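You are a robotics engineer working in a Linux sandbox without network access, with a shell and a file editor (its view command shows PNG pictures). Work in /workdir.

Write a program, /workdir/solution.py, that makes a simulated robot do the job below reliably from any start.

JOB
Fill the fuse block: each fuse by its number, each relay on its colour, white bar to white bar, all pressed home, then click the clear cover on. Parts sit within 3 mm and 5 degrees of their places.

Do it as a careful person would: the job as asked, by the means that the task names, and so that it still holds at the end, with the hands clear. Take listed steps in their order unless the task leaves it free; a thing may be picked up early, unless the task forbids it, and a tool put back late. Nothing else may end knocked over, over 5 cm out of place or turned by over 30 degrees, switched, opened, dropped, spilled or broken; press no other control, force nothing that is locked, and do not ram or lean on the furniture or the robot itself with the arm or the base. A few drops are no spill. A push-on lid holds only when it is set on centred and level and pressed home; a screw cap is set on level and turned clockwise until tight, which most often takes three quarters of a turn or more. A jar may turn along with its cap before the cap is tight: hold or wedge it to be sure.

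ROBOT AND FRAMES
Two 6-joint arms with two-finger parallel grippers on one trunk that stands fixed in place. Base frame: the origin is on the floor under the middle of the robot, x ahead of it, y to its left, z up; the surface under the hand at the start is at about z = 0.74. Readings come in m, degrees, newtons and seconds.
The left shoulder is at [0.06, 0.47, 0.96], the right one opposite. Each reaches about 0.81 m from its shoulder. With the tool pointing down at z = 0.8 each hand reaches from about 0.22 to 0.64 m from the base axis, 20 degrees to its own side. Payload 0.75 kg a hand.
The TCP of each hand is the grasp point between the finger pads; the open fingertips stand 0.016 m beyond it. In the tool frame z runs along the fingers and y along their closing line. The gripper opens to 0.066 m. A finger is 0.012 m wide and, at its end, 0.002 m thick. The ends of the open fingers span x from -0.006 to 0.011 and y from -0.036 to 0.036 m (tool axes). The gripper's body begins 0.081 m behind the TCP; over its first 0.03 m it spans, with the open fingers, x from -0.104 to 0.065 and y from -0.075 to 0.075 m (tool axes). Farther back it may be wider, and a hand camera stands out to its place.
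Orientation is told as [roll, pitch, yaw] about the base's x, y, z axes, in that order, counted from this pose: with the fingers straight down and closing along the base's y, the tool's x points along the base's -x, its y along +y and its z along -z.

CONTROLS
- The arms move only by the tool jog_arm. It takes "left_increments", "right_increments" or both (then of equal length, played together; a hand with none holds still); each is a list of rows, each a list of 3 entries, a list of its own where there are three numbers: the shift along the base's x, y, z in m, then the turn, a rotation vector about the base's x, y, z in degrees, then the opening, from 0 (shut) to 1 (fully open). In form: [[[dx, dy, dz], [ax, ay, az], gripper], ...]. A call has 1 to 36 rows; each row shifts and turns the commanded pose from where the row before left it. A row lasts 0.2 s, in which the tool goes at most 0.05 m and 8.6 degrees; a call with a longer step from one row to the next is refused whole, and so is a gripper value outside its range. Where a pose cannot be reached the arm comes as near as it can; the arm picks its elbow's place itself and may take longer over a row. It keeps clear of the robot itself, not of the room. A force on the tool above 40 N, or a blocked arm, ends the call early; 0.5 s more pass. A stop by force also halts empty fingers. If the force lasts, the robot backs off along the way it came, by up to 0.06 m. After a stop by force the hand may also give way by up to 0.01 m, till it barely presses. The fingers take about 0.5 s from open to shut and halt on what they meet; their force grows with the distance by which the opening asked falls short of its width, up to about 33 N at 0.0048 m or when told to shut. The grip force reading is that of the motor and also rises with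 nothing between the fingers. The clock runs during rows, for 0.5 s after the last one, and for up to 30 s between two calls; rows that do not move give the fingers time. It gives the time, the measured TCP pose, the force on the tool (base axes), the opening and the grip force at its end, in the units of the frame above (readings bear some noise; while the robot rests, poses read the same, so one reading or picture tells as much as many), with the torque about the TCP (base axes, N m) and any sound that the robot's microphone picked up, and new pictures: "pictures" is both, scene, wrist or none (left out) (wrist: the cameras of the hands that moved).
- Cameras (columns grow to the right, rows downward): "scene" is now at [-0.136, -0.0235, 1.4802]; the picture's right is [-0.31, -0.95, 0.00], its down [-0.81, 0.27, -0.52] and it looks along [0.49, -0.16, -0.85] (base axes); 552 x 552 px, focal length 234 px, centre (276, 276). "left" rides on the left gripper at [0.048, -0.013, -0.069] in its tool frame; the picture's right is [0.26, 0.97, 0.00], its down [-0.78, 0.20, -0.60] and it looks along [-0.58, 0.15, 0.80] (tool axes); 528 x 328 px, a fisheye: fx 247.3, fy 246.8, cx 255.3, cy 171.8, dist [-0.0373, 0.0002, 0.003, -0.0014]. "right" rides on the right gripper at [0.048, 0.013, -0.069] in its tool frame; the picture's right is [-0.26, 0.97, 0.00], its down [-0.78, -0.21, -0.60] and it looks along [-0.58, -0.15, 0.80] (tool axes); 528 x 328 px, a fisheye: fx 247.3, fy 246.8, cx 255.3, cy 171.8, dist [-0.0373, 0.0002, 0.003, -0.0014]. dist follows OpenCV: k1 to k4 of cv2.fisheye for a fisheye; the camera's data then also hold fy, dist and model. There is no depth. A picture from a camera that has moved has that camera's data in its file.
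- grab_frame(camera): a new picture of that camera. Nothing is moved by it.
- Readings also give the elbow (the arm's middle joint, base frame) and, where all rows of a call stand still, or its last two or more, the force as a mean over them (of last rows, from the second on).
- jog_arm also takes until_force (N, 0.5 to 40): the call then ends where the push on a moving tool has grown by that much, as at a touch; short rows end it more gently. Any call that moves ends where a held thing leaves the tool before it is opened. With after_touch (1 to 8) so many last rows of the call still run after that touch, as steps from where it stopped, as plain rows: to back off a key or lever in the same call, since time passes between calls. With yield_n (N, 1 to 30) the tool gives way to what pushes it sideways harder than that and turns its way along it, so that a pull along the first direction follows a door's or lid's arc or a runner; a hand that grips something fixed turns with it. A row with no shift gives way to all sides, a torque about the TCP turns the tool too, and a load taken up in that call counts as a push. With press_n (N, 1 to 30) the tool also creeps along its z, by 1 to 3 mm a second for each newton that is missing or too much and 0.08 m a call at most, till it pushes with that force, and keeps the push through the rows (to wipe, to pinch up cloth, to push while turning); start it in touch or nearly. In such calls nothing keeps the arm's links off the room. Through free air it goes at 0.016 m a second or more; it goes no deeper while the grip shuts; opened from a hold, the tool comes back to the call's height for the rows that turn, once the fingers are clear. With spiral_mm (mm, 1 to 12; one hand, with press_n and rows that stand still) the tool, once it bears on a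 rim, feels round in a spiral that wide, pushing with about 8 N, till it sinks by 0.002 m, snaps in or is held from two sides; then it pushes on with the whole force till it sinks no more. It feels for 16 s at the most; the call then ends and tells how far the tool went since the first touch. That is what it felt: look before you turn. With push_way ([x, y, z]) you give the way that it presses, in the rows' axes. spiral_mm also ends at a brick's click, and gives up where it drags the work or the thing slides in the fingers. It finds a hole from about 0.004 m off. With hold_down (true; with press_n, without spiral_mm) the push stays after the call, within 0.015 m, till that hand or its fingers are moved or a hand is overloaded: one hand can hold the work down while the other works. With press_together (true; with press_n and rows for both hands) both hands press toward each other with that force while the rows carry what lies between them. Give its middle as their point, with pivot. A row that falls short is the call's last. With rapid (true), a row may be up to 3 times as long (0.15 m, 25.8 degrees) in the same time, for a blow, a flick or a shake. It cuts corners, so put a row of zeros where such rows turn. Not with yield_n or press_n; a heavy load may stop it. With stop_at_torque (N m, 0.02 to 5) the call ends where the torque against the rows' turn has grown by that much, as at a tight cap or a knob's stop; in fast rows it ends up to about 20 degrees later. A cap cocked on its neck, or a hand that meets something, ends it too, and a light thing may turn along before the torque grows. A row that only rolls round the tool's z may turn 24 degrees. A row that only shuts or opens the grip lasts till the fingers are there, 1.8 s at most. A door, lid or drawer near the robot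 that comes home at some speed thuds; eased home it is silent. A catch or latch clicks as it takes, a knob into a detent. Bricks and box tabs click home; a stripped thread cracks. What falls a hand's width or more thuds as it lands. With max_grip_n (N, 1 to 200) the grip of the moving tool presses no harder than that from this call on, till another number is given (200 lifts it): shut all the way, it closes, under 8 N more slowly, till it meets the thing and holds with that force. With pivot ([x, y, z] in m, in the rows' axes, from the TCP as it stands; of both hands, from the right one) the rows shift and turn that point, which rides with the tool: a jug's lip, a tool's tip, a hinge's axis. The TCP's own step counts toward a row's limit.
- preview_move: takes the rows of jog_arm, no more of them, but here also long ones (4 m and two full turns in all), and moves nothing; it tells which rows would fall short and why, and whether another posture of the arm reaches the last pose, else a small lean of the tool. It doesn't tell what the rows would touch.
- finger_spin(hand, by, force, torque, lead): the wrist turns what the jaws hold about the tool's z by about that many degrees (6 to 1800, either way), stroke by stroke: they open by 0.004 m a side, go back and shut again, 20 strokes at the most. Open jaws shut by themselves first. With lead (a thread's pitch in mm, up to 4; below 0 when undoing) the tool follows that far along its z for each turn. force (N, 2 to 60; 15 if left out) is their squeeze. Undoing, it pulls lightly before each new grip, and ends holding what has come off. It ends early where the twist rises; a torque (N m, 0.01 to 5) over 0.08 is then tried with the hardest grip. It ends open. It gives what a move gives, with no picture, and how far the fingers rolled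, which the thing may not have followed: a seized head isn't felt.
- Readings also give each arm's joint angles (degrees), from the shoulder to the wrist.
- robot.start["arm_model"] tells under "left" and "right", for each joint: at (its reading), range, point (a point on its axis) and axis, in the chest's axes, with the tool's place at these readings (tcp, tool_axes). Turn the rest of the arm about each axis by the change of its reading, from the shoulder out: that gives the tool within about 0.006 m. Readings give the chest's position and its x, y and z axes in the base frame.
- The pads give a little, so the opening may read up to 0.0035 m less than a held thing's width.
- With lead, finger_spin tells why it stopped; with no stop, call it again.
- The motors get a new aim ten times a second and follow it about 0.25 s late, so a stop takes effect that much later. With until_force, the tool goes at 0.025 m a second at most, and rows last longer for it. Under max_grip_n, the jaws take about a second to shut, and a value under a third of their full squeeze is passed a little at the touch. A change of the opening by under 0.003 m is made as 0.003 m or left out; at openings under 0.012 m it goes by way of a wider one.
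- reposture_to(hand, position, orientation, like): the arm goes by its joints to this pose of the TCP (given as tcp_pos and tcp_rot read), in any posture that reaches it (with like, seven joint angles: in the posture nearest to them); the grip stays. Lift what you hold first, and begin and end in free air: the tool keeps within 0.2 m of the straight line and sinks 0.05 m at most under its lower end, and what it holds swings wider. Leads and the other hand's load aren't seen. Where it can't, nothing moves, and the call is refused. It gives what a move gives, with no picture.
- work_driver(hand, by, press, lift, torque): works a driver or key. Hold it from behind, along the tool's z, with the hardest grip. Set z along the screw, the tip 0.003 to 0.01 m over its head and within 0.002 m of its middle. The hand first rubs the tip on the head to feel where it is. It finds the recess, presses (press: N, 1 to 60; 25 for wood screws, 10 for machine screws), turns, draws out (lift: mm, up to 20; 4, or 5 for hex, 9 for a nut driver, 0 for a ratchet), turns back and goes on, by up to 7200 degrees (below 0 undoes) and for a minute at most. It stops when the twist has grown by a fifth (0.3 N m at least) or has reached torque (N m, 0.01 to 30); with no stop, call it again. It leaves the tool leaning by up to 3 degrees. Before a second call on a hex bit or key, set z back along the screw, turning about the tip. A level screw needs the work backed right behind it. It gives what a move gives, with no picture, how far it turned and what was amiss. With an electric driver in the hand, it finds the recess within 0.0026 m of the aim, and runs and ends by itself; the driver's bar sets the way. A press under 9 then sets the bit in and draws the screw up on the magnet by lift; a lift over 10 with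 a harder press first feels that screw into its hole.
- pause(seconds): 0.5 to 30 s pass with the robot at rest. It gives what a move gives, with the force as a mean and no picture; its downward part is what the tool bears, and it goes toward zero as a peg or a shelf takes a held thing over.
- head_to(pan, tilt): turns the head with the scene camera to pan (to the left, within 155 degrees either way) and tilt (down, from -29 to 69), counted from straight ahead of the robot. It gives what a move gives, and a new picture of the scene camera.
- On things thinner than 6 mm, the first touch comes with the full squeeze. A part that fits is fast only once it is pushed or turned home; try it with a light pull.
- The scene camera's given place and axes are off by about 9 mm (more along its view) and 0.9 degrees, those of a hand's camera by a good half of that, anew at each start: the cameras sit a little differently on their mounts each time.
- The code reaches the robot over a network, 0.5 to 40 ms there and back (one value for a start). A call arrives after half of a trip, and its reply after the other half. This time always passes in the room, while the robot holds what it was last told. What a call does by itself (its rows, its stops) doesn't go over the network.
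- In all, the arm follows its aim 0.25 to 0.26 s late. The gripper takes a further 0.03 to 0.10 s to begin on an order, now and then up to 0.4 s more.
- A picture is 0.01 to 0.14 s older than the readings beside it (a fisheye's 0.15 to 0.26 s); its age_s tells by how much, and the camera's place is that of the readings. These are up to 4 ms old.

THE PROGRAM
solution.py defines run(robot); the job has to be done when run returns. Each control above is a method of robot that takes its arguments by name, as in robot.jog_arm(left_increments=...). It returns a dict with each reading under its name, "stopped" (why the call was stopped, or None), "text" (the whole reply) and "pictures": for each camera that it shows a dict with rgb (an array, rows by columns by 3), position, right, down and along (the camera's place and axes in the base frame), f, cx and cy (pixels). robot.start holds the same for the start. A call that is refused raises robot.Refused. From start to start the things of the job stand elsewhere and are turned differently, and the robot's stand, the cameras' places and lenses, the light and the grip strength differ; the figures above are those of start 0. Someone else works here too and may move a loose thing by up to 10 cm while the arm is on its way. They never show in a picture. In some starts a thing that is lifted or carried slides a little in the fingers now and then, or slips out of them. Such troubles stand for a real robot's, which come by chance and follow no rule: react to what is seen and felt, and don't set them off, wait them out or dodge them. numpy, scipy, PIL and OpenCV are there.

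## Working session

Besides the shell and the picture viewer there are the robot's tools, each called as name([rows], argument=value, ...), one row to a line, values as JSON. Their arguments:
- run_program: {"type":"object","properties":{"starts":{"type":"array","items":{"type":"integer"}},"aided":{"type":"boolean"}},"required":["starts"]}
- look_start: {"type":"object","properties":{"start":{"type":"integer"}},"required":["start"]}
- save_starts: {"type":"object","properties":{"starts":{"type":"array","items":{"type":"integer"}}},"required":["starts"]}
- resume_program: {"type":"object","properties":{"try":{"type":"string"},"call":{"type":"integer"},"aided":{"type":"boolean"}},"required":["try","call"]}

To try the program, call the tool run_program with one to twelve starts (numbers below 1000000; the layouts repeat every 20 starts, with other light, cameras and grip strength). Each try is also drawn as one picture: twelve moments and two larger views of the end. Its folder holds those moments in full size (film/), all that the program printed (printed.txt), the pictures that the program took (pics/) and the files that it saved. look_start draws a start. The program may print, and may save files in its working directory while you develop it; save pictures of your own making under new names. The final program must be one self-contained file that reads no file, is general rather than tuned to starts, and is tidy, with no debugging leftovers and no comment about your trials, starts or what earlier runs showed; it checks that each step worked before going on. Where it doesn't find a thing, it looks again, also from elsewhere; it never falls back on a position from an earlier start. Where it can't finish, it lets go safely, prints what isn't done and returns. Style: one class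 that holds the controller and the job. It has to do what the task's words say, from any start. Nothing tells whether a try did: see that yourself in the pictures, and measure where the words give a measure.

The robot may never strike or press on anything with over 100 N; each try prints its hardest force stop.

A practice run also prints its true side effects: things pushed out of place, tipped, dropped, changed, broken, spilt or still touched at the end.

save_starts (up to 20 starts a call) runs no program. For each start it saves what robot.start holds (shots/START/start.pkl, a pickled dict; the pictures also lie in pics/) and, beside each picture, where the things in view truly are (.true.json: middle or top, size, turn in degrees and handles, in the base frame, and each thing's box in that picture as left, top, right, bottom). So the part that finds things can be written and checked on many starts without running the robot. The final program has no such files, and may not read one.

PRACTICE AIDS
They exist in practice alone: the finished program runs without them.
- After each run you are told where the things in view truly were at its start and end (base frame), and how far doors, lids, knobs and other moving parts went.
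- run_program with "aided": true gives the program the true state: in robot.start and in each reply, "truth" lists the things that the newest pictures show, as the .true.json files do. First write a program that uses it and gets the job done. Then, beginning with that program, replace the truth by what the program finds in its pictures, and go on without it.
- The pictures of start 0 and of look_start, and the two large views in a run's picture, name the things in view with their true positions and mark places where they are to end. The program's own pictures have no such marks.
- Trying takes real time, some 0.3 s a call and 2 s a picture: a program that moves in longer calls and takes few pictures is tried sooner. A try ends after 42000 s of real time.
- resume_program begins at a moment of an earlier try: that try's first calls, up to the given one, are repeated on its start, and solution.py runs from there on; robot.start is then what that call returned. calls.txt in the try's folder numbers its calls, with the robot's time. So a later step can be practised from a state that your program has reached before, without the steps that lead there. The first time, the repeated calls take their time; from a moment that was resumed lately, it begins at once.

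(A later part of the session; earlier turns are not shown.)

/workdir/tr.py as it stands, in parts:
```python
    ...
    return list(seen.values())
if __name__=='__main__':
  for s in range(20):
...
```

```bash
cd /workdir; ls runs/003_start0 runs/003_start0/*/ | head -80; head -c 6000 runs/003_start0/printed.txt | cut -c1-700; cat runs/003_start0/calls.txt | head -5 | cut -c1-300
```

```text
runs/003_start0:
calls.txt
film
film.png
pics
printed.txt
solution.py

runs/003_start0/film/:
00_0s.png
01_4s.png
02_9s.png
03_11s.png
04_16s.png
05_23s.png
06_23s.png
07_28s.png
08_31s.png
09_33s.png
10_34s.png
11_34s.png

runs/003_start0/pics/:
000_left.json
000_left.png
000_right.json
000_right.png
000_scene.json
000_scene.png
002_right.json
002_right.png
002_scene.json
002_scene.png
003_right.json
003_right.png
004_right.json
004_right.png
005_right.json
005_right.png
006_right.json
006_right.png
007_right.json
007_right.png
009_right.json
009_right.png
009_scene.json
009_scene.png
010_right.json
010_right.png
012_right.json
012_right.png
014_right.json
014_right.png
016_left.json
016_left.png
017_left.json
017_left.png
019_left.json
019_left.png
021_left.json
021_left.png
022_left.json
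022_left.png
025_left.json
025_left.png
025_scene.json
025_scene.png
026_left.json
026_left.png
026_scene.json
026_scene.png
027_left.json
027_left.png
027_scene.json
027_scene.png
/workdir/runs/003_start0 3.13.15 (main, Aug  5 2026, 12:25:43) [GCC 15.3.0] 2
[{'name': 'fuse block', 'centre': [0.336, -0.255, 0.769], 'size': [0.22, 0.122, 0.034], 'yaw': -89.0, 'tilt': 0, 'foot_top_z': [0.752, 0.786]}, {'name': 'blue cube relay', 'centre': [0.374, 0.004, 0.772], 'size': [0.028, 0.028, 0.037], 'yaw': -89.0, 'tilt': 0, 'foot_top_z': [0.754, 0.791]}, {'name': 'grey cube relay', 'centre': [0.451, -0.1, 0.754], 'size': [0.028, 0.028, 0.037], 'yaw': -27.0, 'tilt': 90, 'foot_top_z': [0.74, 0.768]}, {'name': 'green cube relay', 'centre': [0.412, 0.136, 0.754], 'size': [0.028, 0.028, 0.037], 'yaw': -30.0, 'tilt': 90, 'foot_top_z': [0.74, 0.768]}, {'name': 'brown cube relay', 'centre': [0.375, -0.046, 0.772], 'size': [0.028, 0.028, 0.037], 'yaw': -179.0, 'ti
left cmd [0.3  0.25 0.95] [0, 0, 0] got [0.2993, 0.2485, 0.9541] [-0.2, 0.2, -0.2] F [5.7, -8.0, 1.3] t 2.3 None real 1.26
right cmd [ 0.316 -0.255  0.906] [0, 0, 0] got [0.3182, -0.257, 0.9123] [0.2, -0.3, -0.3] F [2.3, -0.5, 3.5] t 4.0 None real 1.68
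time: 4.0
left_tcp_pos: [0.2988, 0.2491, 0.9541]
left_tcp_rot: [-0.2, 0.2, -0.2]
left_contact_force: [5.8, -6.2, 1.9]
left_moment: [0.16, 0.03, 0.1]
left_grip_width: 0.066
left_gripper_force: 0.1
left_joint angles: [42.6, -2.6, 0.0, 113.8, 0.3, 68.8, 42.2]
left_elbow: [0.0941, 0.4389, 1.2619]
right_tcp_pos: [0.3182, -0.257, 0.9123]
right_tcp_rot: [0.2, -0.3, -0.3]
right_contact_force: [2.3, -0.5, 3.5]
right_moment: [-0.08, 0.06, 0.1]
right_grip_width: 0.066
right_gripper_force: 0.1
right_joint angles: [39.6, 2.2, 0.0, 116.8, 0.0, 60.6, 39.8]
right_elbow: [0.115, -0.425, 1.2571]
right joints allow a turn about the tool's z of: [130.0, -210.0]
chest position: [0.0003, 0.0, 0.96]
chest axes: [[1.0, 0.0, 0.0], [0.0, 1.0, 0.0], [0.0, 0.0, 1.0]]
head pan, tilt: [-18.3, 58.6]
dict_keys(['stopped', 'text', 'time', 'left_tcp_pos', 'left_tcp_rot', 'left_contact_force', 'left_moment', 'left_grip_width', 'left_gripper_force', 'left_joint angles', 'left_elbow', 'right_tcp_pos', 'right_tcp_rot', 'right_contact_force', 'right_moment', 'right_grip_width', 'right_gripper_force', 'right_joint angles', 'right_elbow', "right joints allow a turn about the tool's z of", 'chest position', 'chest axes', 'head pan, tilt', 'truth', 'pictures'])
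[{'name': 'fuse block', 'centre': [0.336, -0.255, 0.769], 'size': [0.22, 0.122, 0.034], 'yaw': -89.0, 'tilt': 0, 'foot_top_z': [0.752, 0.786]}, {'name': 'blue cube relay', 'centre': [0.374, 0.004, 0.772], 'size': [0.028, 0.028, 0.037], 'yaw': -89.0, 'tilt': 0, 'foot_top_z': [0.754, 0.791]}, {'name': 'grey cube relay', 'centre': [0.451, -0.1, 0.754], 'size': [0.028, 0.028, 0.037], 'yaw': -27.0, 'tilt': 90, 'foot_top_z': [0.74, 0.768]}, {'name': 'green cube relay', 'centre': [0.412, 0.136, 0.754], 'size': [0.028, 0.028, 0.037], 'yaw': -30.0, 'tilt': 90, 'foot_top_z': [0.74, 0.768]}, {'name': 'brown cube relay', 'centre': [0.375, -0.046, 0.772], 'size': [0.028, 0.028, 0.037], 'yaw': -179.0, 'ti
1 2.3 s jog_arm
2 4.0 s jog_arm
3 5.0 s jog_arm
4 6.1 s jog_arm
5 7.0 s jog_arm
```

View /workdir/runs/003_start0/film.png

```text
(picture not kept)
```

```bash
cd /workdir; cat > mont.py <<'E'
import cv2,numpy as np,sys,os
def mont(files,out,cols=2,scale=1.0,crop=None,gamma=1.0):
    ims=[]
    for f in files:
        im=cv2.imread(f) if isinstance(f,str) else f
        if crop: im=im[crop[1]:crop[3],crop[0]:crop[2]]
        if gamma!=1: im=(255*(im/255.)**gamma).astype(np.uint8)
        im=cv2.resize(im,None,fx=scale,fy=scale,interpolation=cv2.INTER_CUBIC)
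        if isinstance(f,str): cv2.putText(im,os.path.basename(f)[:-4],(3,14),0,0.5,(255,255,255),1)
        ims.append(im)
    H=max(i.shape[0] for i in ims);W=max(i.shape[1] for i in ims)
    ims=[cv2.copyMakeBorder(i,0,H-i.shape[0],0,W-i.shape[1],0) for i in ims]
    while len(ims)%cols: ims.append(np.zeros_like(ims[0]))
    cv2.imwrite(out,np.vstack([np.hstack(ims[i:i+cols]) for i in range(0,len(ims),cols)]))
if __name__=='__main__':
    d=sys.argv[1]; mont([f'{d}/pics/{n}.png' for n in sys.argv[4:]],'v/m.png',int(sys.argv[2]),float(sys.argv[3]))
E
python3 mont.py runs/003_start0 2 1.5 003_right 004_right 005_right 007_right 009_right 014_right; cp v/m.png v/m1.png;python3 mont.py runs/003_start0 2 1.5 016_left 017_left 022_left 025_left 026_left 027_left
```

```text
(no output)
```

View /workdir/v/m1.png

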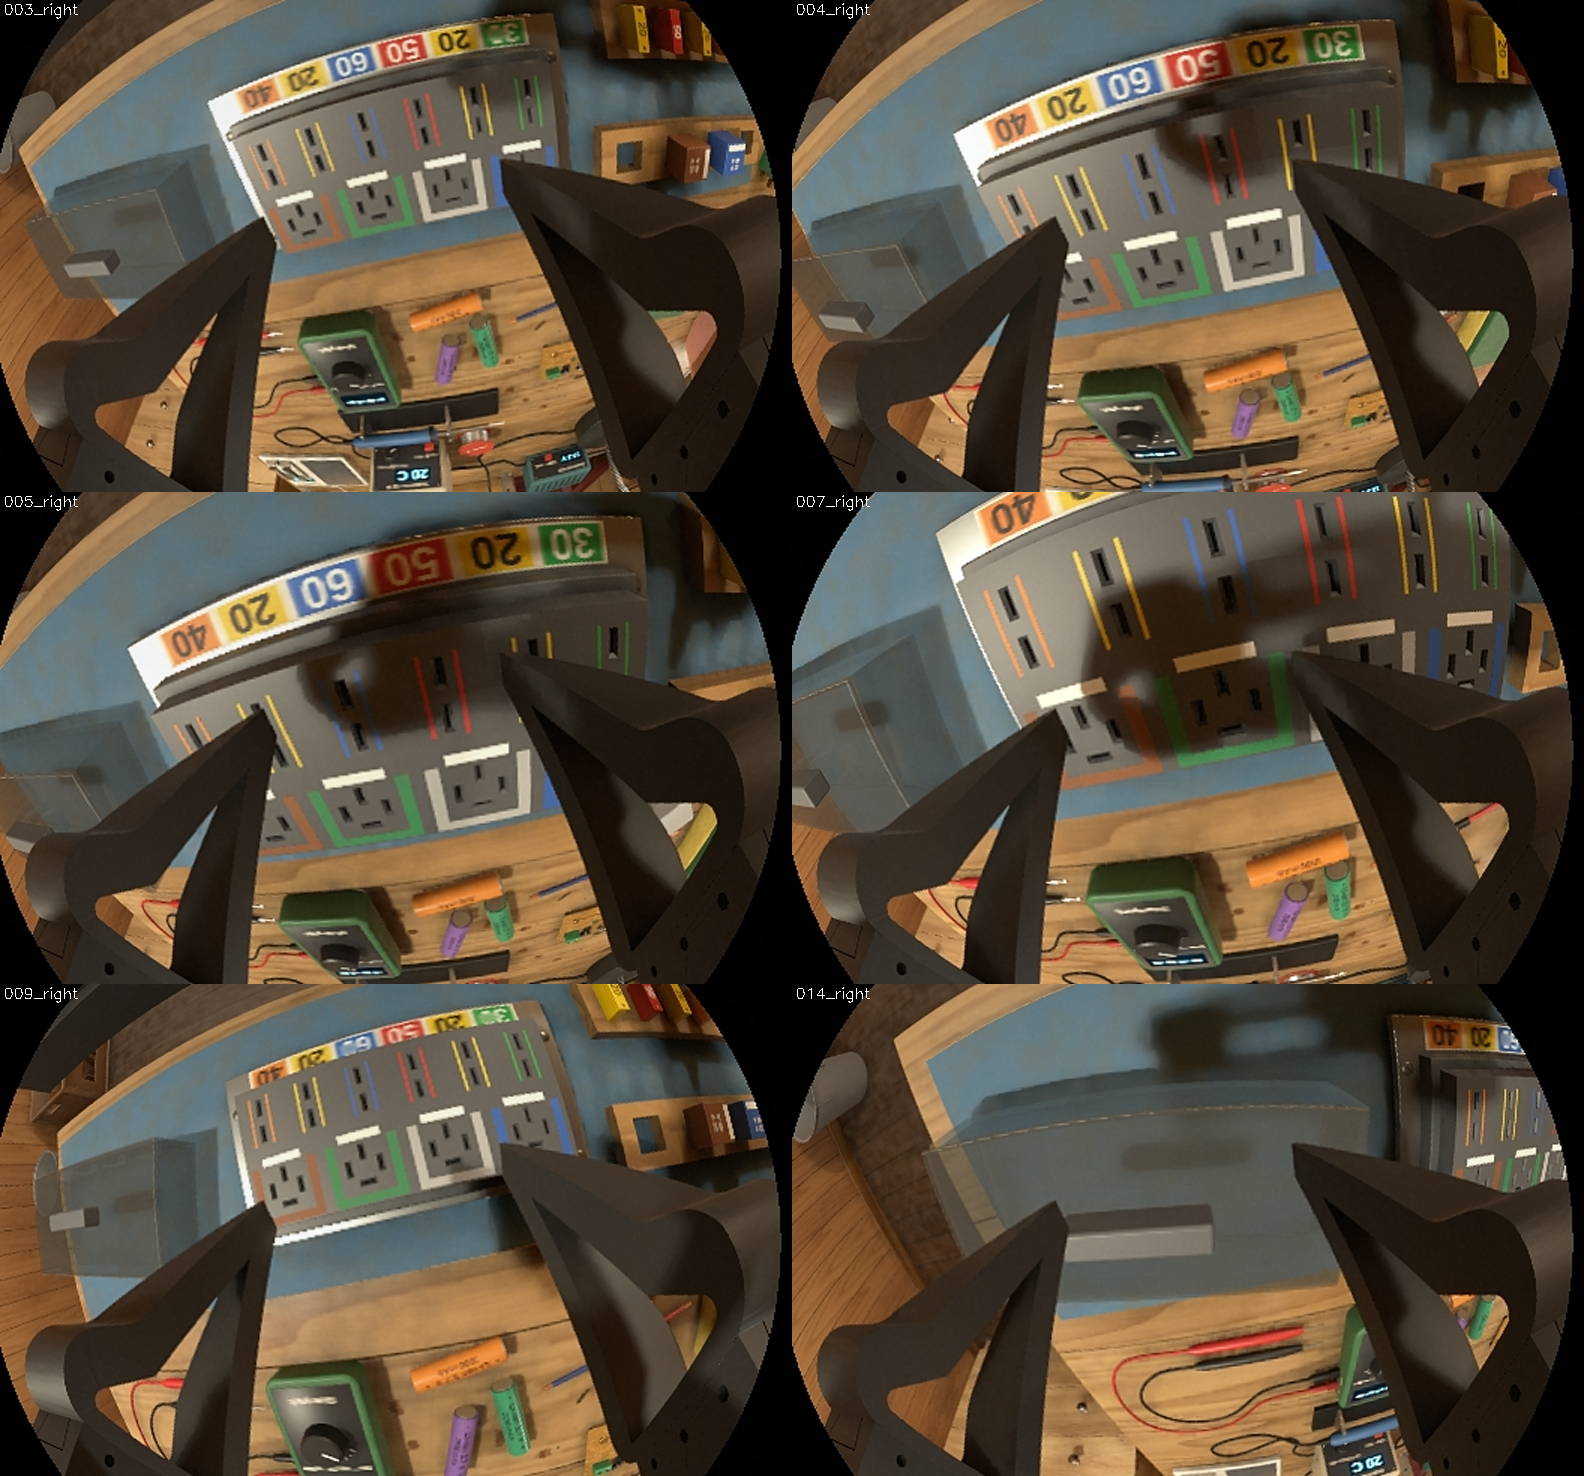

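View /workdir/v/m.png

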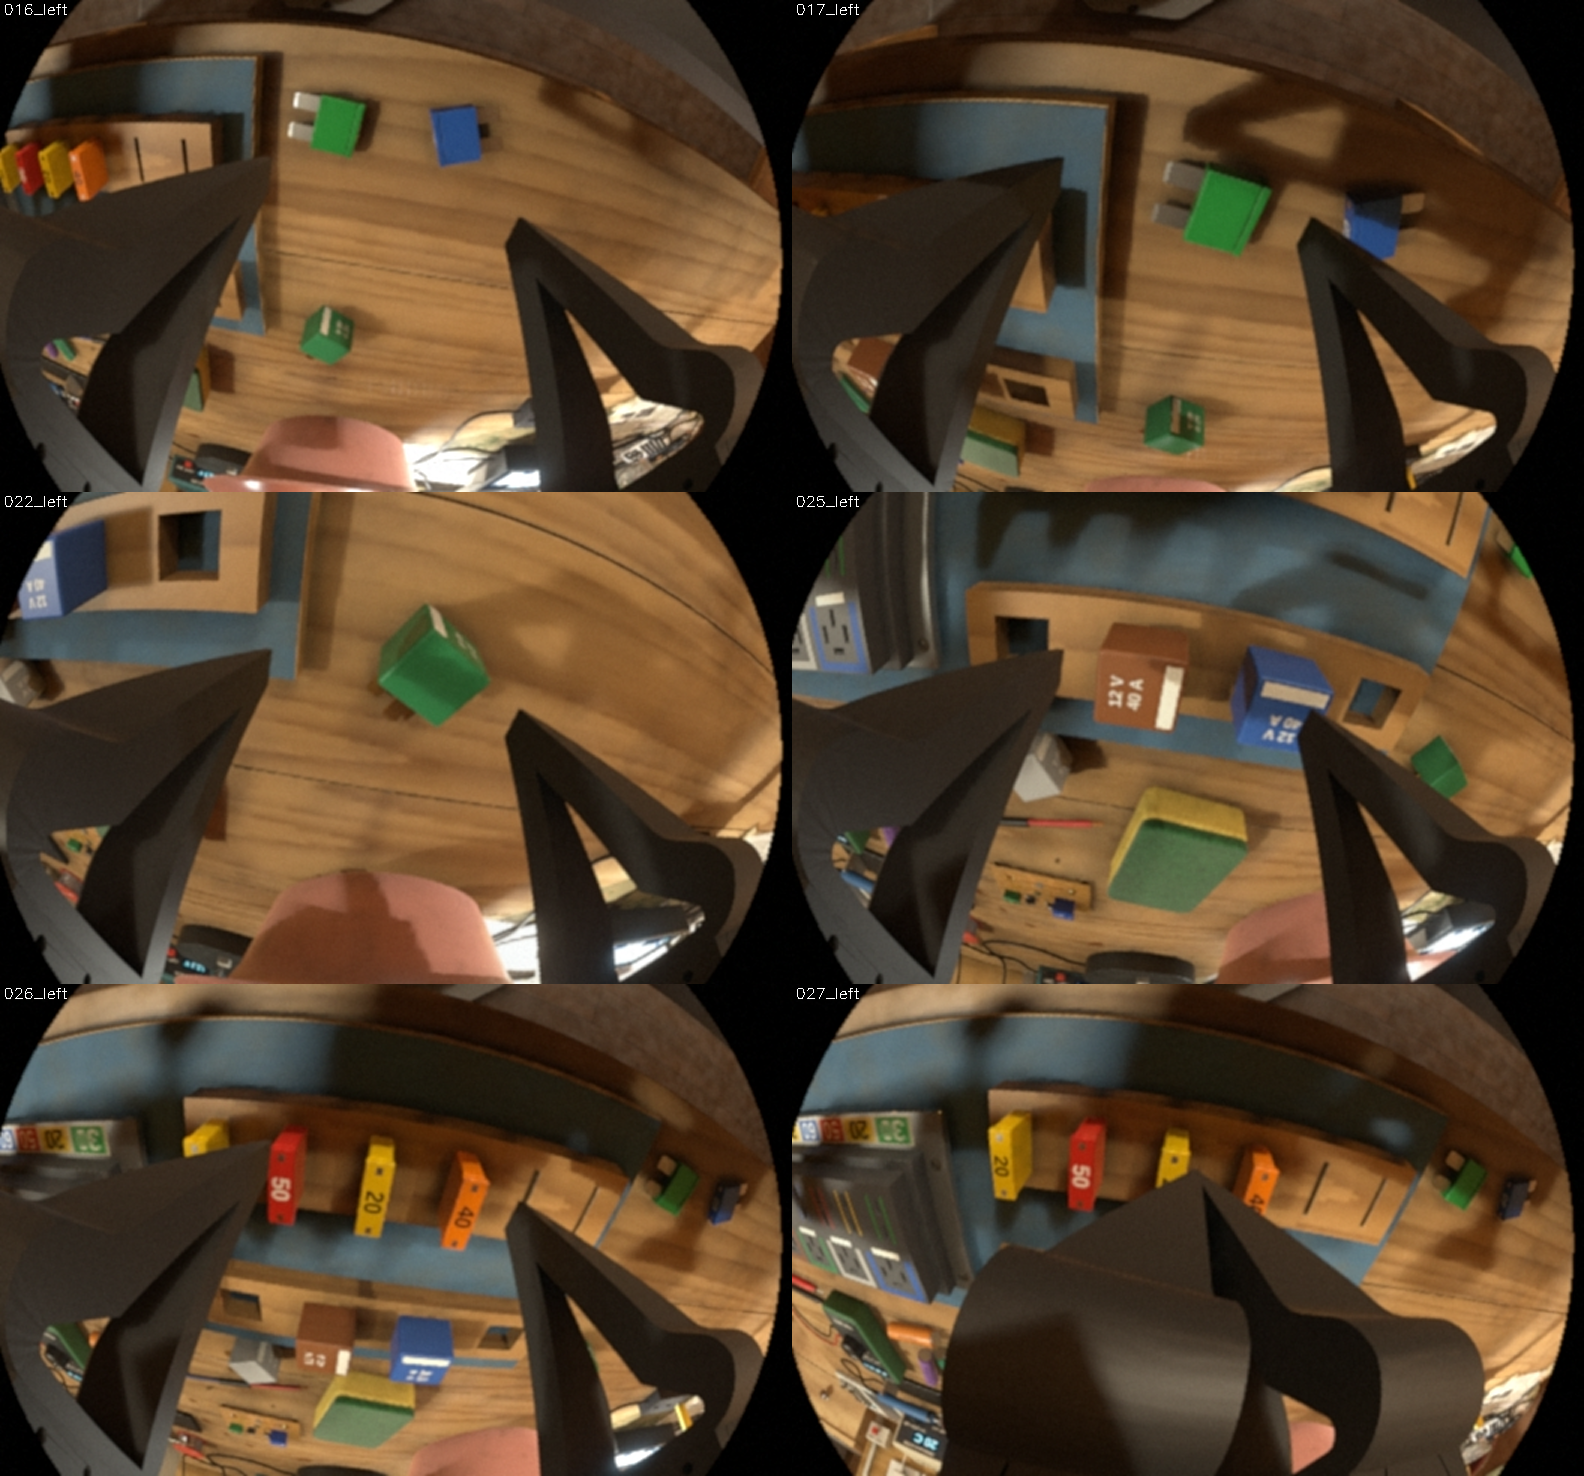

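```bash
cd /workdir; cat > solution.py <<'E'
import numpy as np, os, sys, time, pickle
from scipy.spatial.transform import Rotation as Rot
R0=np.diag([-1.,1,-1])
def rot(rpy): return Rot.from_euler('xyz',rpy,degrees=True).as_matrix()@R0
class C:
    def __init__(s,robot):
        s.r=robot; s.last=robot.start; s.log=[]
        s.cmd={h:s.pose(h) for h in('left','right')}
    def pose(s,h): return np.array(s.last[h+'_tcp_pos']),rot(s.last[h+'_tcp_rot'])
    def go(s,h,p,rpy,g=1,pics='none',still=1,n=None):
        p0,Ra=s.cmd[h]; d=np.array(p)-p0; rv=np.degrees(Rot.from_matrix(rot(rpy)@Ra.T).as_rotvec())
        n=n or int(max(1,np.ceil(np.linalg.norm(d)/0.03),np.ceil(np.linalg.norm(rv)/7)))
        rows=[[list(d/n),list(rv/n),g]]*n+[[[0,0,0],[0,0,0],g]]*still
        kw={h+'_increments':rows}
        if pics!='none': kw['pictures']=pics
        s.last=s.r.jog_arm(**kw); s.cmd[h]=(np.array(p,float),rot(rpy))
        print(h,'cmd',np.round(np.array(p)*1000,1),rpy,'err',np.round((np.array(s.last[h+'_tcp_pos'])-p)*1000,1),s.last[h+'_tcp_rot'],'F',s.last[h+'_contact_force'],s.last[h+'_joint angles'],s.last['stopped'] or '')
        s.log.append((h,np.array(p),rpy,{k:v for k,v in s.last.items() if k!='pictures'}))
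        return s.last
def run(robot):
    c=C(robot)
    c.go('left',[0.3,0.25,0.95],[0,0,0])
    p=np.array([0.33,-0.25,0.85])
    c.go('right',p,[0,0,0]);c.go('right',p,[0,0,0],still=5)
    for ax in (1,0,2):
        for sg in (1,-1):
            for i in range(7):
                p=p+sg*0.002*np.eye(3)[ax]
                c.go('right',p,[0,0,0],still=0)
    pickle.dump(c.log,open('log.pkl','wb'))
    # grippers seen from the other hand
    c.go('right',[0.33,-0.10,0.90],[0,0,0])
    c.go('left',[0.33,0.12,0.95],[0,0,0])
    c.go('left',[0.33,0.08,0.95],[-50,0,0],pics='both')
    c.go('left',[0.33,0.08,0.95],[0,-50,-90],pics='both')
    c.go('right',[0.33,-0.10,0.90],[0,0,90]);robot.grab_frame(camera='left')
    c.go('right',[0.33,-0.10,0.90],[0,0,90],g=0.3,still=3);robot.grab_frame(camera='left')
    c.go('right',[0.33,-0.03,0.93],[0,0,90],g=0.3,still=3);robot.grab_frame(camera='left')
    c.go('right',[0.33,-0.03,0.93],[0,0,0],g=0.3,still=3);robot.grab_frame(camera='left')
    c.go('right',[0.33,-0.06,0.93],[0,0,-90],g=0.3,still=3);robot.grab_frame(camera='left')
E
```

```text
(no output)
```

run_program(starts=[0])

```text
start 0: the program ran to its end; ended at 60 s after 59 calls; force stops 0; side effects: none; picture: runs/004_start0/film.png
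truly, at the start (base frame, m): fuse block middle [0.336, -0.255, 0.769], turned -89.0 degrees; blue cube relay middle [0.374, 0.004, 0.772], turned -89.0 degrees; grey cube relay middle [0.451, -0.1, 0.754], turned -27.0 degrees; green cube relay middle [0.412, 0.136, 0.754], turned -30.0 degrees; brown cube relay middle [0.375, -0.046, 0.772], turned -179.0 degrees; thirty amp fuse middle [0.258, 0.123, 0.744], turned -95.0 degrees; twenty amp fuse middle [0.28, -0.037, 0.771], turned -89.0 degrees; fifty amp fuse middle [0.281, -0.068, 0.771], turned -89.0 degrees; sixty amp fuse middle [0.25, 0.193, 0.744], turned 113.0 degrees; twenty amp fuse middle [0.282, -0.099, 0.771], turned -89.0 degrees; forty amp fuse middle [0.28, -0.006, 0.771], turned -89.0 degrees; clear fuse cover middle [0.342, -0.503, 0.784], turned -99.0 degrees; sponge middle [0.515, -0.01, 0.756]; blue work board middle [0.332, -0.255, 0.753], turned -89.0 degrees; spliced wire with shrink sleeve middle [0.522, -0.125, 0.743], turned -76.0 degrees; lithium cell middle [0.502, -0.25, 0.749], turned -78.0 degrees
truly, at the end (base frame, m): fuse block middle [0.336, -0.255, 0.769], turned -89.0 degrees; blue cube relay middle [0.374, 0.004, 0.772], turned -89.0 degrees; grey cube relay middle [0.451, -0.1, 0.754], turned -27.0 degrees; green cube relay middle [0.412, 0.136, 0.754], turned -30.0 degrees; brown cube relay middle [0.375, -0.046, 0.772], turned -179.0 degrees; thirty amp fuse middle [0.258, 0.123, 0.744], turned -95.0 degrees; twenty amp fuse middle [0.28, -0.037, 0.771], turned -89.0 degrees; fifty amp fuse middle [0.281, -0.068, 0.771], turned -89.0 degrees; sixty amp fuse middle [0.25, 0.193, 0.744], turned 113.0 degrees; twenty amp fuse middle [0.282, -0.099, 0.771], turned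 -89.0 degrees; forty amp fuse middle [0.28, -0.006, 0.771], turned -89.0 degrees; clear fuse cover middle [0.342, -0.503, 0.784], turned -99.0 degrees; blue work board middle [0.332, -0.255, 0.753], turned -89.0 degrees; sponge middle [0.515, -0.01, 0.756]; spliced wire with shrink sleeve middle [0.522, -0.125, 0.743], turned -76.0 degrees; lithium cell middle [0.502, -0.25, 0.749], turned -78.0 degrees
truly, parts that move: multimeter knob turns from 0 (shut) to 120 (open) degrees: 0 at the start, 0 to 0 on the way, 0 at the end
5 -4.9 -4.9] [-0.6, 0.6, -0.1] F [2.5, -1.1, -5.4] [38.9, 10.2, 0.0, 118.6, 0.0, 52.1, 39.0] 
right cmd [ 330. -250.  864.] [0, 0, 0] err [-4.1 -5.4 -5.6] [-0.7, 0.7, -0.1] F [0.9, -0.2, -5.8] [38.9, 10.0, 0.0, 118.6, 0.0, 52.4, 39.0] 
right cmd [ 330. -250.  862.] [0, 0, 0] err [-3.8 -5.1 -3.5] [-0.6, 0.6, -0.1] F [0.9, -0.5, -3.0] [39.0, 10.0, 0.0, 118.6, 0.0, 52.4, 39.1] 
right cmd [ 330. -250.  860.] [0, 0, 0] err [-3.  -3.8 -1.4] [-0.3, 0.3, -0.1] F [0.0, -2.3, -1.2] [39.0, 9.9, 0.0, 118.6, 0.0, 52.0, 39.1] 
right cmd [ 330. -250.  858.] [0, 0, 0] err [-2.1 -2.9  0.6] [-0.1, 0.0, -0.1] F [0.1, -0.9, 1.1] [39.0, 9.9, 0.0, 118.6, 0.0, 51.6, 39.1] 
right cmd [ 330. -250.  856.] [0, 0, 0] err [-1.7 -2.5  2.6] [0.0, -0.1, -0.1] F [-1.5, -2.0, 0.9] [39.1, 9.9, 0.0, 118.6, 0.0, 51.5, 39.1] 
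right cmd [ 330. -250.  854.] [0, 0, 0] err [-0.8 -1.8  4.5] [0.2, -0.4, -0.1] F [-1.3, -0.8, 2.6] [39.1, 10.0, 0.0, 118.6, 0.0, 51.1, 39.1] 
right cmd [ 330. -250.  852.] [0, 0, 0] err [-0.3 -1.3  4.3] [0.2, -0.4, -0.1] F [-0.3, -0.8, 3.0] [39.1, 10.3, 0.0, 118.6, 0.0, 50.7, 39.2] 
right cmd [ 330. -250.  850.] [0, 0, 0] err [ 0.6 -0.4  5.5] [0.4, -0.6, -0.1] F [1.4, 1.0, 3.6] [39.1, 10.4, 0.0, 118.6, 0.0, 50.2, 39.2] 
right cmd [ 330. -100.  900.] [0, 0, 0] err [-2.3 -2.2 -2.5] [-0.4, -0.1, 0.0] F [-5.9, -11.0, -0.5] [54.0, 24.2, 0.0, 87.7, -0.2, 68.4, 54.1] 
left cmd [330. 120. 950.] [0, 0, 0] err [-2.8  4.3  3.9] [-0.2, 0.1, -0.3] F [-6.3, 9.0, -2.2] [52.2, 17.4, 0.0, 87.0, 0.2, 75.6, 51.8] 
left cmd [330.  80. 950.] [-50, 0, 0] err [-2.4 -1.9  3.9] [-50.4, 0.2, 0.3] F [4.4, -5.8, 1.1] [41.7, 9.3, 0.0, 114.1, 66.6, 38.8, -6.2] 
left cmd [330.  80. 950.] [0, -50, -90] err [-5.   2.8  2.7] [-3.1, -49.7, -88.6] F [-6.9, 5.3, 0.3] [40.8, 9.6, 0.0, 113.6, 64.7, 41.6, -94.6] 
right cmd [ 330. -100.  900.] [0, 0, 90] err [-4.2 -3.3 -2.5] [1.6, 0.3, 89.6] F [-7.0, -9.6, -1.2] [53.6, 24.5, 0.0, 87.3, 1.1, 69.5, -36.5] 
right cmd [ 330. -100.  900.] [0, 0, 90] err [-4.  -3.1 -2.3] [1.5, 0.3, 89.9] F [-4.9, -7.7, 0.4] [53.6, 24.5, 0.0, 87.2, 1.1, 69.5, -36.8] 
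right cmd [330. -30. 930.] [0, 0, 90] err [-0.5 -5.1 -4.8] [1.4, 0.3, 89.8] F [-9.1, -12.9, -2.2] [57.8, 34.5, 0.0, 64.7, 1.1, 81.8, -32.2] 
right cmd [330. -30. 930.] [0, 0, 0] err [ 1.2 -2.  -4.6] [-0.3, -0.4, -0.1] F [2.4, 2.7, 1.8] [58.4, 34.6, 0.0, 64.7, -0.5, 80.8, 58.6] 
right cmd [330. -60. 930.] [0, 0, -90] err [ -2.8   1.7 -11.2] [-0.3, -2.7, -89.4] F [8.3, 13.0, -0.1] [57.5, 31.4, 0.0, 71.5, -1.2, 79.5, 147.1]
```

```bash
cd /workdir; sed -n 1,40p runs/004_start0/printed.txt | sed 's/right cmd//; s/\[0, 0, 0\]//'; ls runs/004_start0/pics/*.png | xargs -n1 basename | tr '\n' ' '
```

```text
left cmd [300. 250. 950.]  err [-0.5 -0.9  4.2] [-0.2, 0.2, -0.2] F [5.6, -8.0, 1.3] [42.5, -2.5, 0.0, 113.7, 0.3, 68.9, 42.2] 
 [ 330. -250.  850.]  err [ 1.8 -0.4  5. ] [0.5, -0.6, 0.0] F [2.2, -0.1, 4.1] [38.9, 10.6, 0.0, 118.5, 0.0, 50.2, 38.8] 
 [ 330. -250.  850.]  err [ 1.5 -0.6  4.7] [0.5, -0.6, 0.0] F [1.8, 0.2, 4.0] [38.9, 10.6, 0.0, 118.5, 0.0, 50.2, 38.9] 
 [ 330. -248.  850.]  err [ 1.4 -2.6  4.6] [0.5, -0.6, -0.2] F [2.0, -0.7, 2.9] [38.9, 10.6, 0.0, 118.5, 0.0, 50.1, 39.0] 
 [ 330. -246.  850.]  err [-0.3 -3.2  3.7] [0.3, -0.4, -0.1] F [0.3, -1.7, 3.0] [39.3, 10.8, 0.0, 118.5, 0.0, 50.1, 39.4] 
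 [ 330. -244.  850.]  err [-1.5 -4.1  2.7] [0.3, -0.3, -0.1] F [-1.4, -4.0, 0.8] [39.6, 10.9, 0.0, 118.5, 0.0, 50.1, 39.7] 
 [ 330. -242.  850.]  err [-3.2 -4.8  1. ] [0.0, -0.1, -0.2] F [-6.2, -6.5, -0.8] [39.9, 11.2, 0.0, 118.5, 0.0, 50.3, 40.0] 
 [ 330. -240.  850.]  err [-2.9 -5.4  0.5] [0.0, 0.0, -0.2] F [-6.0, -6.8, 0.4] [40.1, 11.5, 0.0, 118.2, 0.0, 50.3, 40.2] 
 [ 330. -238.  850.]  err [-3.4 -4.9  0.8] [0.0, 0.0, -0.2] F [-6.7, -6.6, 1.0] [40.4, 11.7, 0.0, 117.9, 0.0, 50.5, 40.5] 
 [ 330. -236.  850.]  err [-2.8 -5.3  0.1] [-0.1, 0.0, -0.2] F [-6.4, -7.1, 2.3] [40.6, 12.1, 0.0, 117.5, 0.0, 50.5, 40.7] 
 [ 330. -238.  850.]  err [-2.7 -3.2  0.1] [-0.1, 0.0, -0.2] F [-2.4, -3.5, 0.1] [40.6, 12.1, 0.0, 117.5, 0.0, 50.5, 40.7] 
 [ 330. -240.  850.]  err [-2.6 -1.1  0.1] [-0.1, 0.0, -0.2] F [1.3, 1.5, 0.8] [40.6, 12.1, 0.0, 117.5, 0.0, 50.5, 40.7] 
 [ 330. -242.  850.]  err [-2.5  0.9  0.1] [0.0, 0.0, 0.0] F [1.3, 2.4, 0.4] [40.6, 12.1, 0.0, 117.5, 0.0, 50.5, 40.5] 
 [ 330. -244.  850.]  err [-2.2  1.6 -0.3] [-0.1, 0.0, 0.1] F [4.4, 5.8, -0.6] [40.4, 12.1, 0.0, 117.7, 0.0, 50.3, 40.3] 
 [ 330. -246.  850.]  err [-2.3  0.8 -1.6] [-0.2, 0.2, 0.0] F [6.1, 5.7, -2.2] [40.0, 12.0, 0.0, 118.0, 0.0, 50.3, 40.0] 
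 [ 330. -248.  850.]  err [-2.7  0.7 -1.6] [-0.2, 0.2, 0.1] F [5.7, 6.8, -3.2] [39.8, 11.8, 0.0, 118.4, 0.0, 50.1, 39.7] 
 [ 330. -250.  850.]  err [-2.7  0.5 -1.9] [-0.2, 0.2, 0.1] F [6.6, 7.5, -3.2] [39.5, 11.6, 0.0, 118.7, 0.0, 50.0, 39.4] 
 [ 332. -250.  850.]  err [-4.3 -0.5 -2.1] [-0.2, 0.2, 0.1] F [3.4, 5.0, -3.5] [39.4, 11.6, 0.0, 118.7, 0.0, 50.0, 39.3] 
 [ 334. -250.  850.]  err [-5.6 -1.9 -2. ] [-0.3, 0.3, 0.1] F [-1.3, -0.7, -3.2] [39.1, 11.6, 0.0, 118.7, 0.0, 50.1, 39.0] 
 [ 336. -250.  850.]  err [-6.7 -2.7 -1.7] [-0.3, 0.3, 0.1] F [-5.9, -2.8, -2.2] [38.9, 11.6, 0.0, 118.7, 0.0, 50.2, 38.8] 
 [ 338. -250.  850.]  err [-5.8 -2.3  0. ] [-0.1, 0.0, 0.0] F [-6.2, -4.1, -1.2] [38.7, 11.6, 0.0, 118.3, 0.0, 50.3, 38.6] 
 [ 340. -250.  850.]  err [-6.7 -1.9  0.5] [-0.1, 0.0, 0.0] F [-7.2, -4.6, 1.3] [38.6, 11.6, 0.0, 118.0, 0.0, 50.4, 38.5] 
 [ 342. -250.  850.]  err [-6.8 -1.6  0.5] [-0.1, 0.0, 0.1] F [-7.5, -4.0, 1.0] [38.4, 11.9, 0.0, 117.6, 0.0, 50.5, 38.3] 
 [ 344. -250.  850.]  err [-6.2 -0.9  0.7] [0.0, 0.0, 0.1] F [-7.2, -4.9, 1.4] [38.3, 12.3, 0.0, 117.0, 0.0, 50.7, 38.1] 
 [ 342. -250.  850.]  err [-4.  -0.7  0.7] [0.0, 0.0, 0.1] F [-1.3, -0.8, 0.2] [38.3, 12.3, 0.0, 117.0, 0.0, 50.8, 38.1] 
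 [ 340. -250.  850.]  err [-2.  -0.7  0.8] [0.0, 0.0, 0.1] F [2.2, 2.1, 0.3] [38.3, 12.3, 0.0, 117.0, 0.0, 50.8, 38.1] 
 [ 338. -250.  850.]  err [-0.8 -1.3  0. ] [-0.1, 0.0, 0.0] F [6.0, 3.2, -1.0] [38.3, 12.3, 0.0, 117.2, 0.0, 50.6, 38.2] 
 [ 336. -250.  850.]  err [-0.3 -2.9 -1.5] [-0.2, 0.2, -0.1] F [8.2, 5.4, -2.9] [38.3, 12.3, 0.0, 117.6, 0.0, 50.5, 38.4] 
 [ 334. -250.  850.]  err [ 0.3 -2.4 -2.1] [-0.3, 0.2, -0.1] F [7.9, 4.7, -3.1] [38.4, 12.2, 0.0, 117.9, 0.0, 50.3, 38.5] 
 [ 332. -250.  850.]  err [ 0.2 -2.7 -1.5] [-0.2, 0.2, -0.1] F [7.6, 4.6, -3.1] [38.7, 11.8, 0.0, 118.2, 0.0, 50.3, 38.8] 
 [ 330. -250.  850.]  err [ 0.1 -2.6 -1.8] [-0.2, 0.2, -0.1] F [8.3, 5.3, -2.3] [38.9, 11.7, 0.0, 118.6, 0.0, 50.1, 39.0] 
 [ 330. -250.  852.]  err [-0.1 -2.7 -2. ] [-0.1, 0.1, -0.1] F [6.6, 5.3, -3.6] [38.9, 11.3, 0.0, 118.7, 0.0, 50.2, 39.0] 
 [ 330. -250.  854.]  err [-1.1 -3.5 -2.3] [-0.3, 0.3, -0.1] F [4.6, 2.3, -4.5] [38.9, 11.0, 0.0, 118.7, 0.0, 50.7, 39.0] 
 [ 330. -250.  856.]  err [-1.7 -3.9 -3.2] [-0.4, 0.4, -0.1] F [3.7, 2.7, -4.5] [38.9, 10.9, 0.0, 118.7, 0.0, 51.1, 39.0] 
 [ 330. -250.  858.]  err [-2.5 -4.4 -3.3] [-0.4, 0.5, -0.1] F [2.5, 2.6, -4.9] [38.9, 10.6, 0.0, 118.7, 0.0, 51.4, 39.0] 
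 [ 330. -250.  860.]  err [-2.9 -4.2 -4. ] [-0.4, 0.5, -0.1] F [3.7, 1.5, -4.7] [38.9, 10.3, 0.0, 118.6, 0.0, 51.7, 39.0] 
 [ 330. -250.  862.]  err [-3.5 -4.9 -4.9] [-0.6, 0.6, -0.1] F [2.5, -1.1, -5.4] [38.9, 10.2, 0.0, 118.6, 0.0, 52.1, 39.0] 
 [ 330. -250.  864.]  err [-4.1 -5.4 -5.6] [-0.7, 0.7, -0.1] F [0.9, -0.2, -5.8] [38.9, 10.0, 0.0, 118.6, 0.0, 52.4, 39.0] 
 [ 330. -250.  862.]  err [-3.8 -5.1 -3.5] [-0.6, 0.6, -0.1] F [0.9, -0.5, -3.0] [39.0, 10.0, 0.0, 118.6, 0.0, 52.4, 39.1] 
 [ 330. -250.  860.]  err [-3.  -3.8 -1.4] [-0.3, 0.3, -0.1] F [0.0, -2.3, -1.2] [39.0, 9.9, 0.0, 118.6, 0.0, 52.0, 39.1] 
000_left.png 000_right.png 000_scene.png 055_left.png 055_scene.png 056_left.png 056_scene.png 058_left.png 060_left.png 063_left.png 065_left.png 068_left.png 
```

```bash
cd /workdir; python3 -c "
from mont import mont
mont(['runs/004_start0/pics/%s.png'%n for n in ['056_left','058_left','060_left','063_left','065_left','068_left']],'v/m.png',2,1.4,gamma=0.6)"
```

```text
(no output)
```

View /workdir/v/m.png

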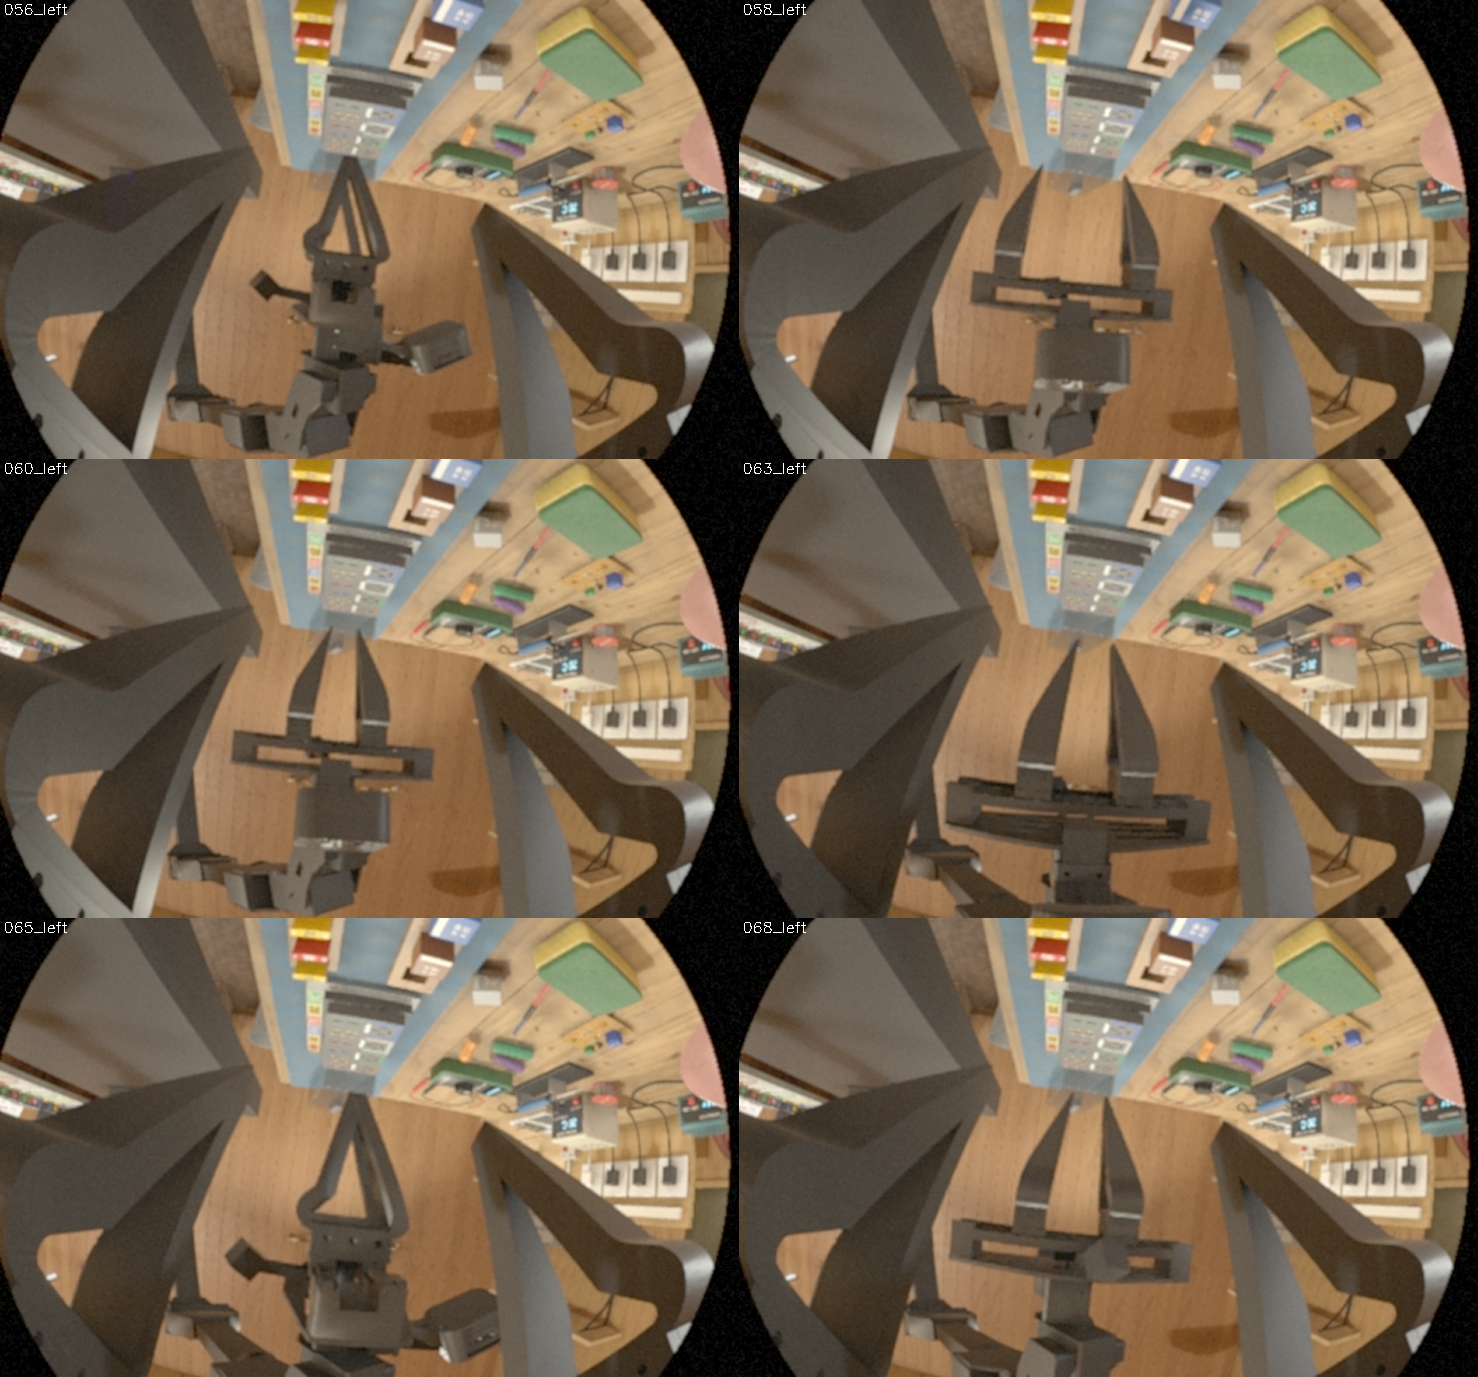

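```bash
cd /workdir; cat > geo.py <<'E'
import numpy as np, cv2, json
from scipy.spatial.transform import Rotation as Rot
def T_(R=None,p=None):
    T=np.eye(4)
    if R is not None: T[:3,:3]=R
    if p is not None: T[:3,3]=p
    return T
def inv(T): return T_(T[:3,:3].T,-T[:3,:3].T@T[:3,3])
def ap(T,P): return np.asarray(P)@T[:3,:3].T+T[:3,3]
def rv(v): return cv2.Rodrigues(np.asarray(v,float))[0]
def ex(v): return T_(rv(v[3:]),v[:3])
def lg(T): return np.r_[T[:3,3],Rot.from_matrix(T[:3,:3]).as_rotvec()]
def rz(d): return rv([0,0,np.radians(d)])
class Cam:
    def __init__(s,d,rgb=None):
        s.d=d; s.rgb=rgb if rgb is not None else d['rgb']
        R=np.array([d['right'],d['down'],d['along']],float).T
        u,_,v=np.linalg.svd(R); s.T=T_(u@v,d['position'])
        s.f=np.array([d['f'],d.get('fy',d['f'])]); s.c=np.array([d['cx'],d['cy']])
        s.k=np.array(d['dist']) if d.get('model')=='fisheye' else None
    def proj(s,P):
        P=np.asarray(P,float)
        if s.k is None: return P[...,:2]/P[...,2:]*s.f+s.c
        r=np.hypot(P[...,0],P[...,1])+1e-12; t=np.arctan2(r,P[...,2]); t2=t*t; k=s.k
        td=t*(1+t2*(k[0]+t2*(k[1]+t2*(k[2]+t2*k[3]))))
        return P[...,:2]*(td/r)[...,None]*s.f+s.c
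    def ray(s,uv):
        m=(np.asarray(uv,float)-s.c)/s.f
        if s.k is None:
            P=np.concatenate([m,np.ones(m.shape[:-1]+(1,))],-1); return P/np.linalg.norm(P,axis=-1,keepdims=True)
        td=np.hypot(m[...,0],m[...,1])+1e-12; t=td.copy(); k=s.k
        for _ in range(8):
            t2=t*t; t=td/(1+t2*(k[0]+t2*(k[1]+t2*(k[2]+t2*k[3]))))
        return np.concatenate([m*(np.sin(t)/td)[...,None],np.cos(t)[...,None]],-1)
def load(path):
    return Cam(json.load(open(path+'.json')),cv2.imread(path+'.png')[...,::-1].copy())
def rect(cam,Tco,x0,x1,y0,y1,z,res):
    xs=np.arange(x0,x1,res); ys=np.arange(y1,y0,-res)
    X,Y=np.meshgrid(xs,ys); P=np.stack([X,Y,np.full_like(X,z)],-1)
    uv=cam.proj(ap(Tco,P)).astype(np.float32)
    return cv2.remap(cam.rgb,uv[...,0],uv[...,1],cv2.INTER_CUBIC)
E
python3 -c "
from geo import *
B=T_(rz(-89),[0.336,-0.255,0.786])
ims=[]
for n in ['003','009']:
    c=load(f'runs/003_start0/pics/{n}_right')
    im=rect(c,inv(c.T)@B,-0.13,0.13,-0.08,0.08,0,0.0002)[...,::-1].copy()
    for x in range(-120,121,20): cv2.putText(im,str(x),(int((x+130)*5)-10,15),0,0.45,(255,255,255),1); cv2.line(im,((x+130)*5,18),((x+130)*5,28),(255,255,255))
    for y in range(-60,61,20): cv2.putText(im,str(y),(0,int((80-y)*5)),0,0.45,(255,255,255),1)
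    ims.append(im)
cv2.imwrite('v/m.png',np.vstack(ims))
"
```

```text
(no output)
```

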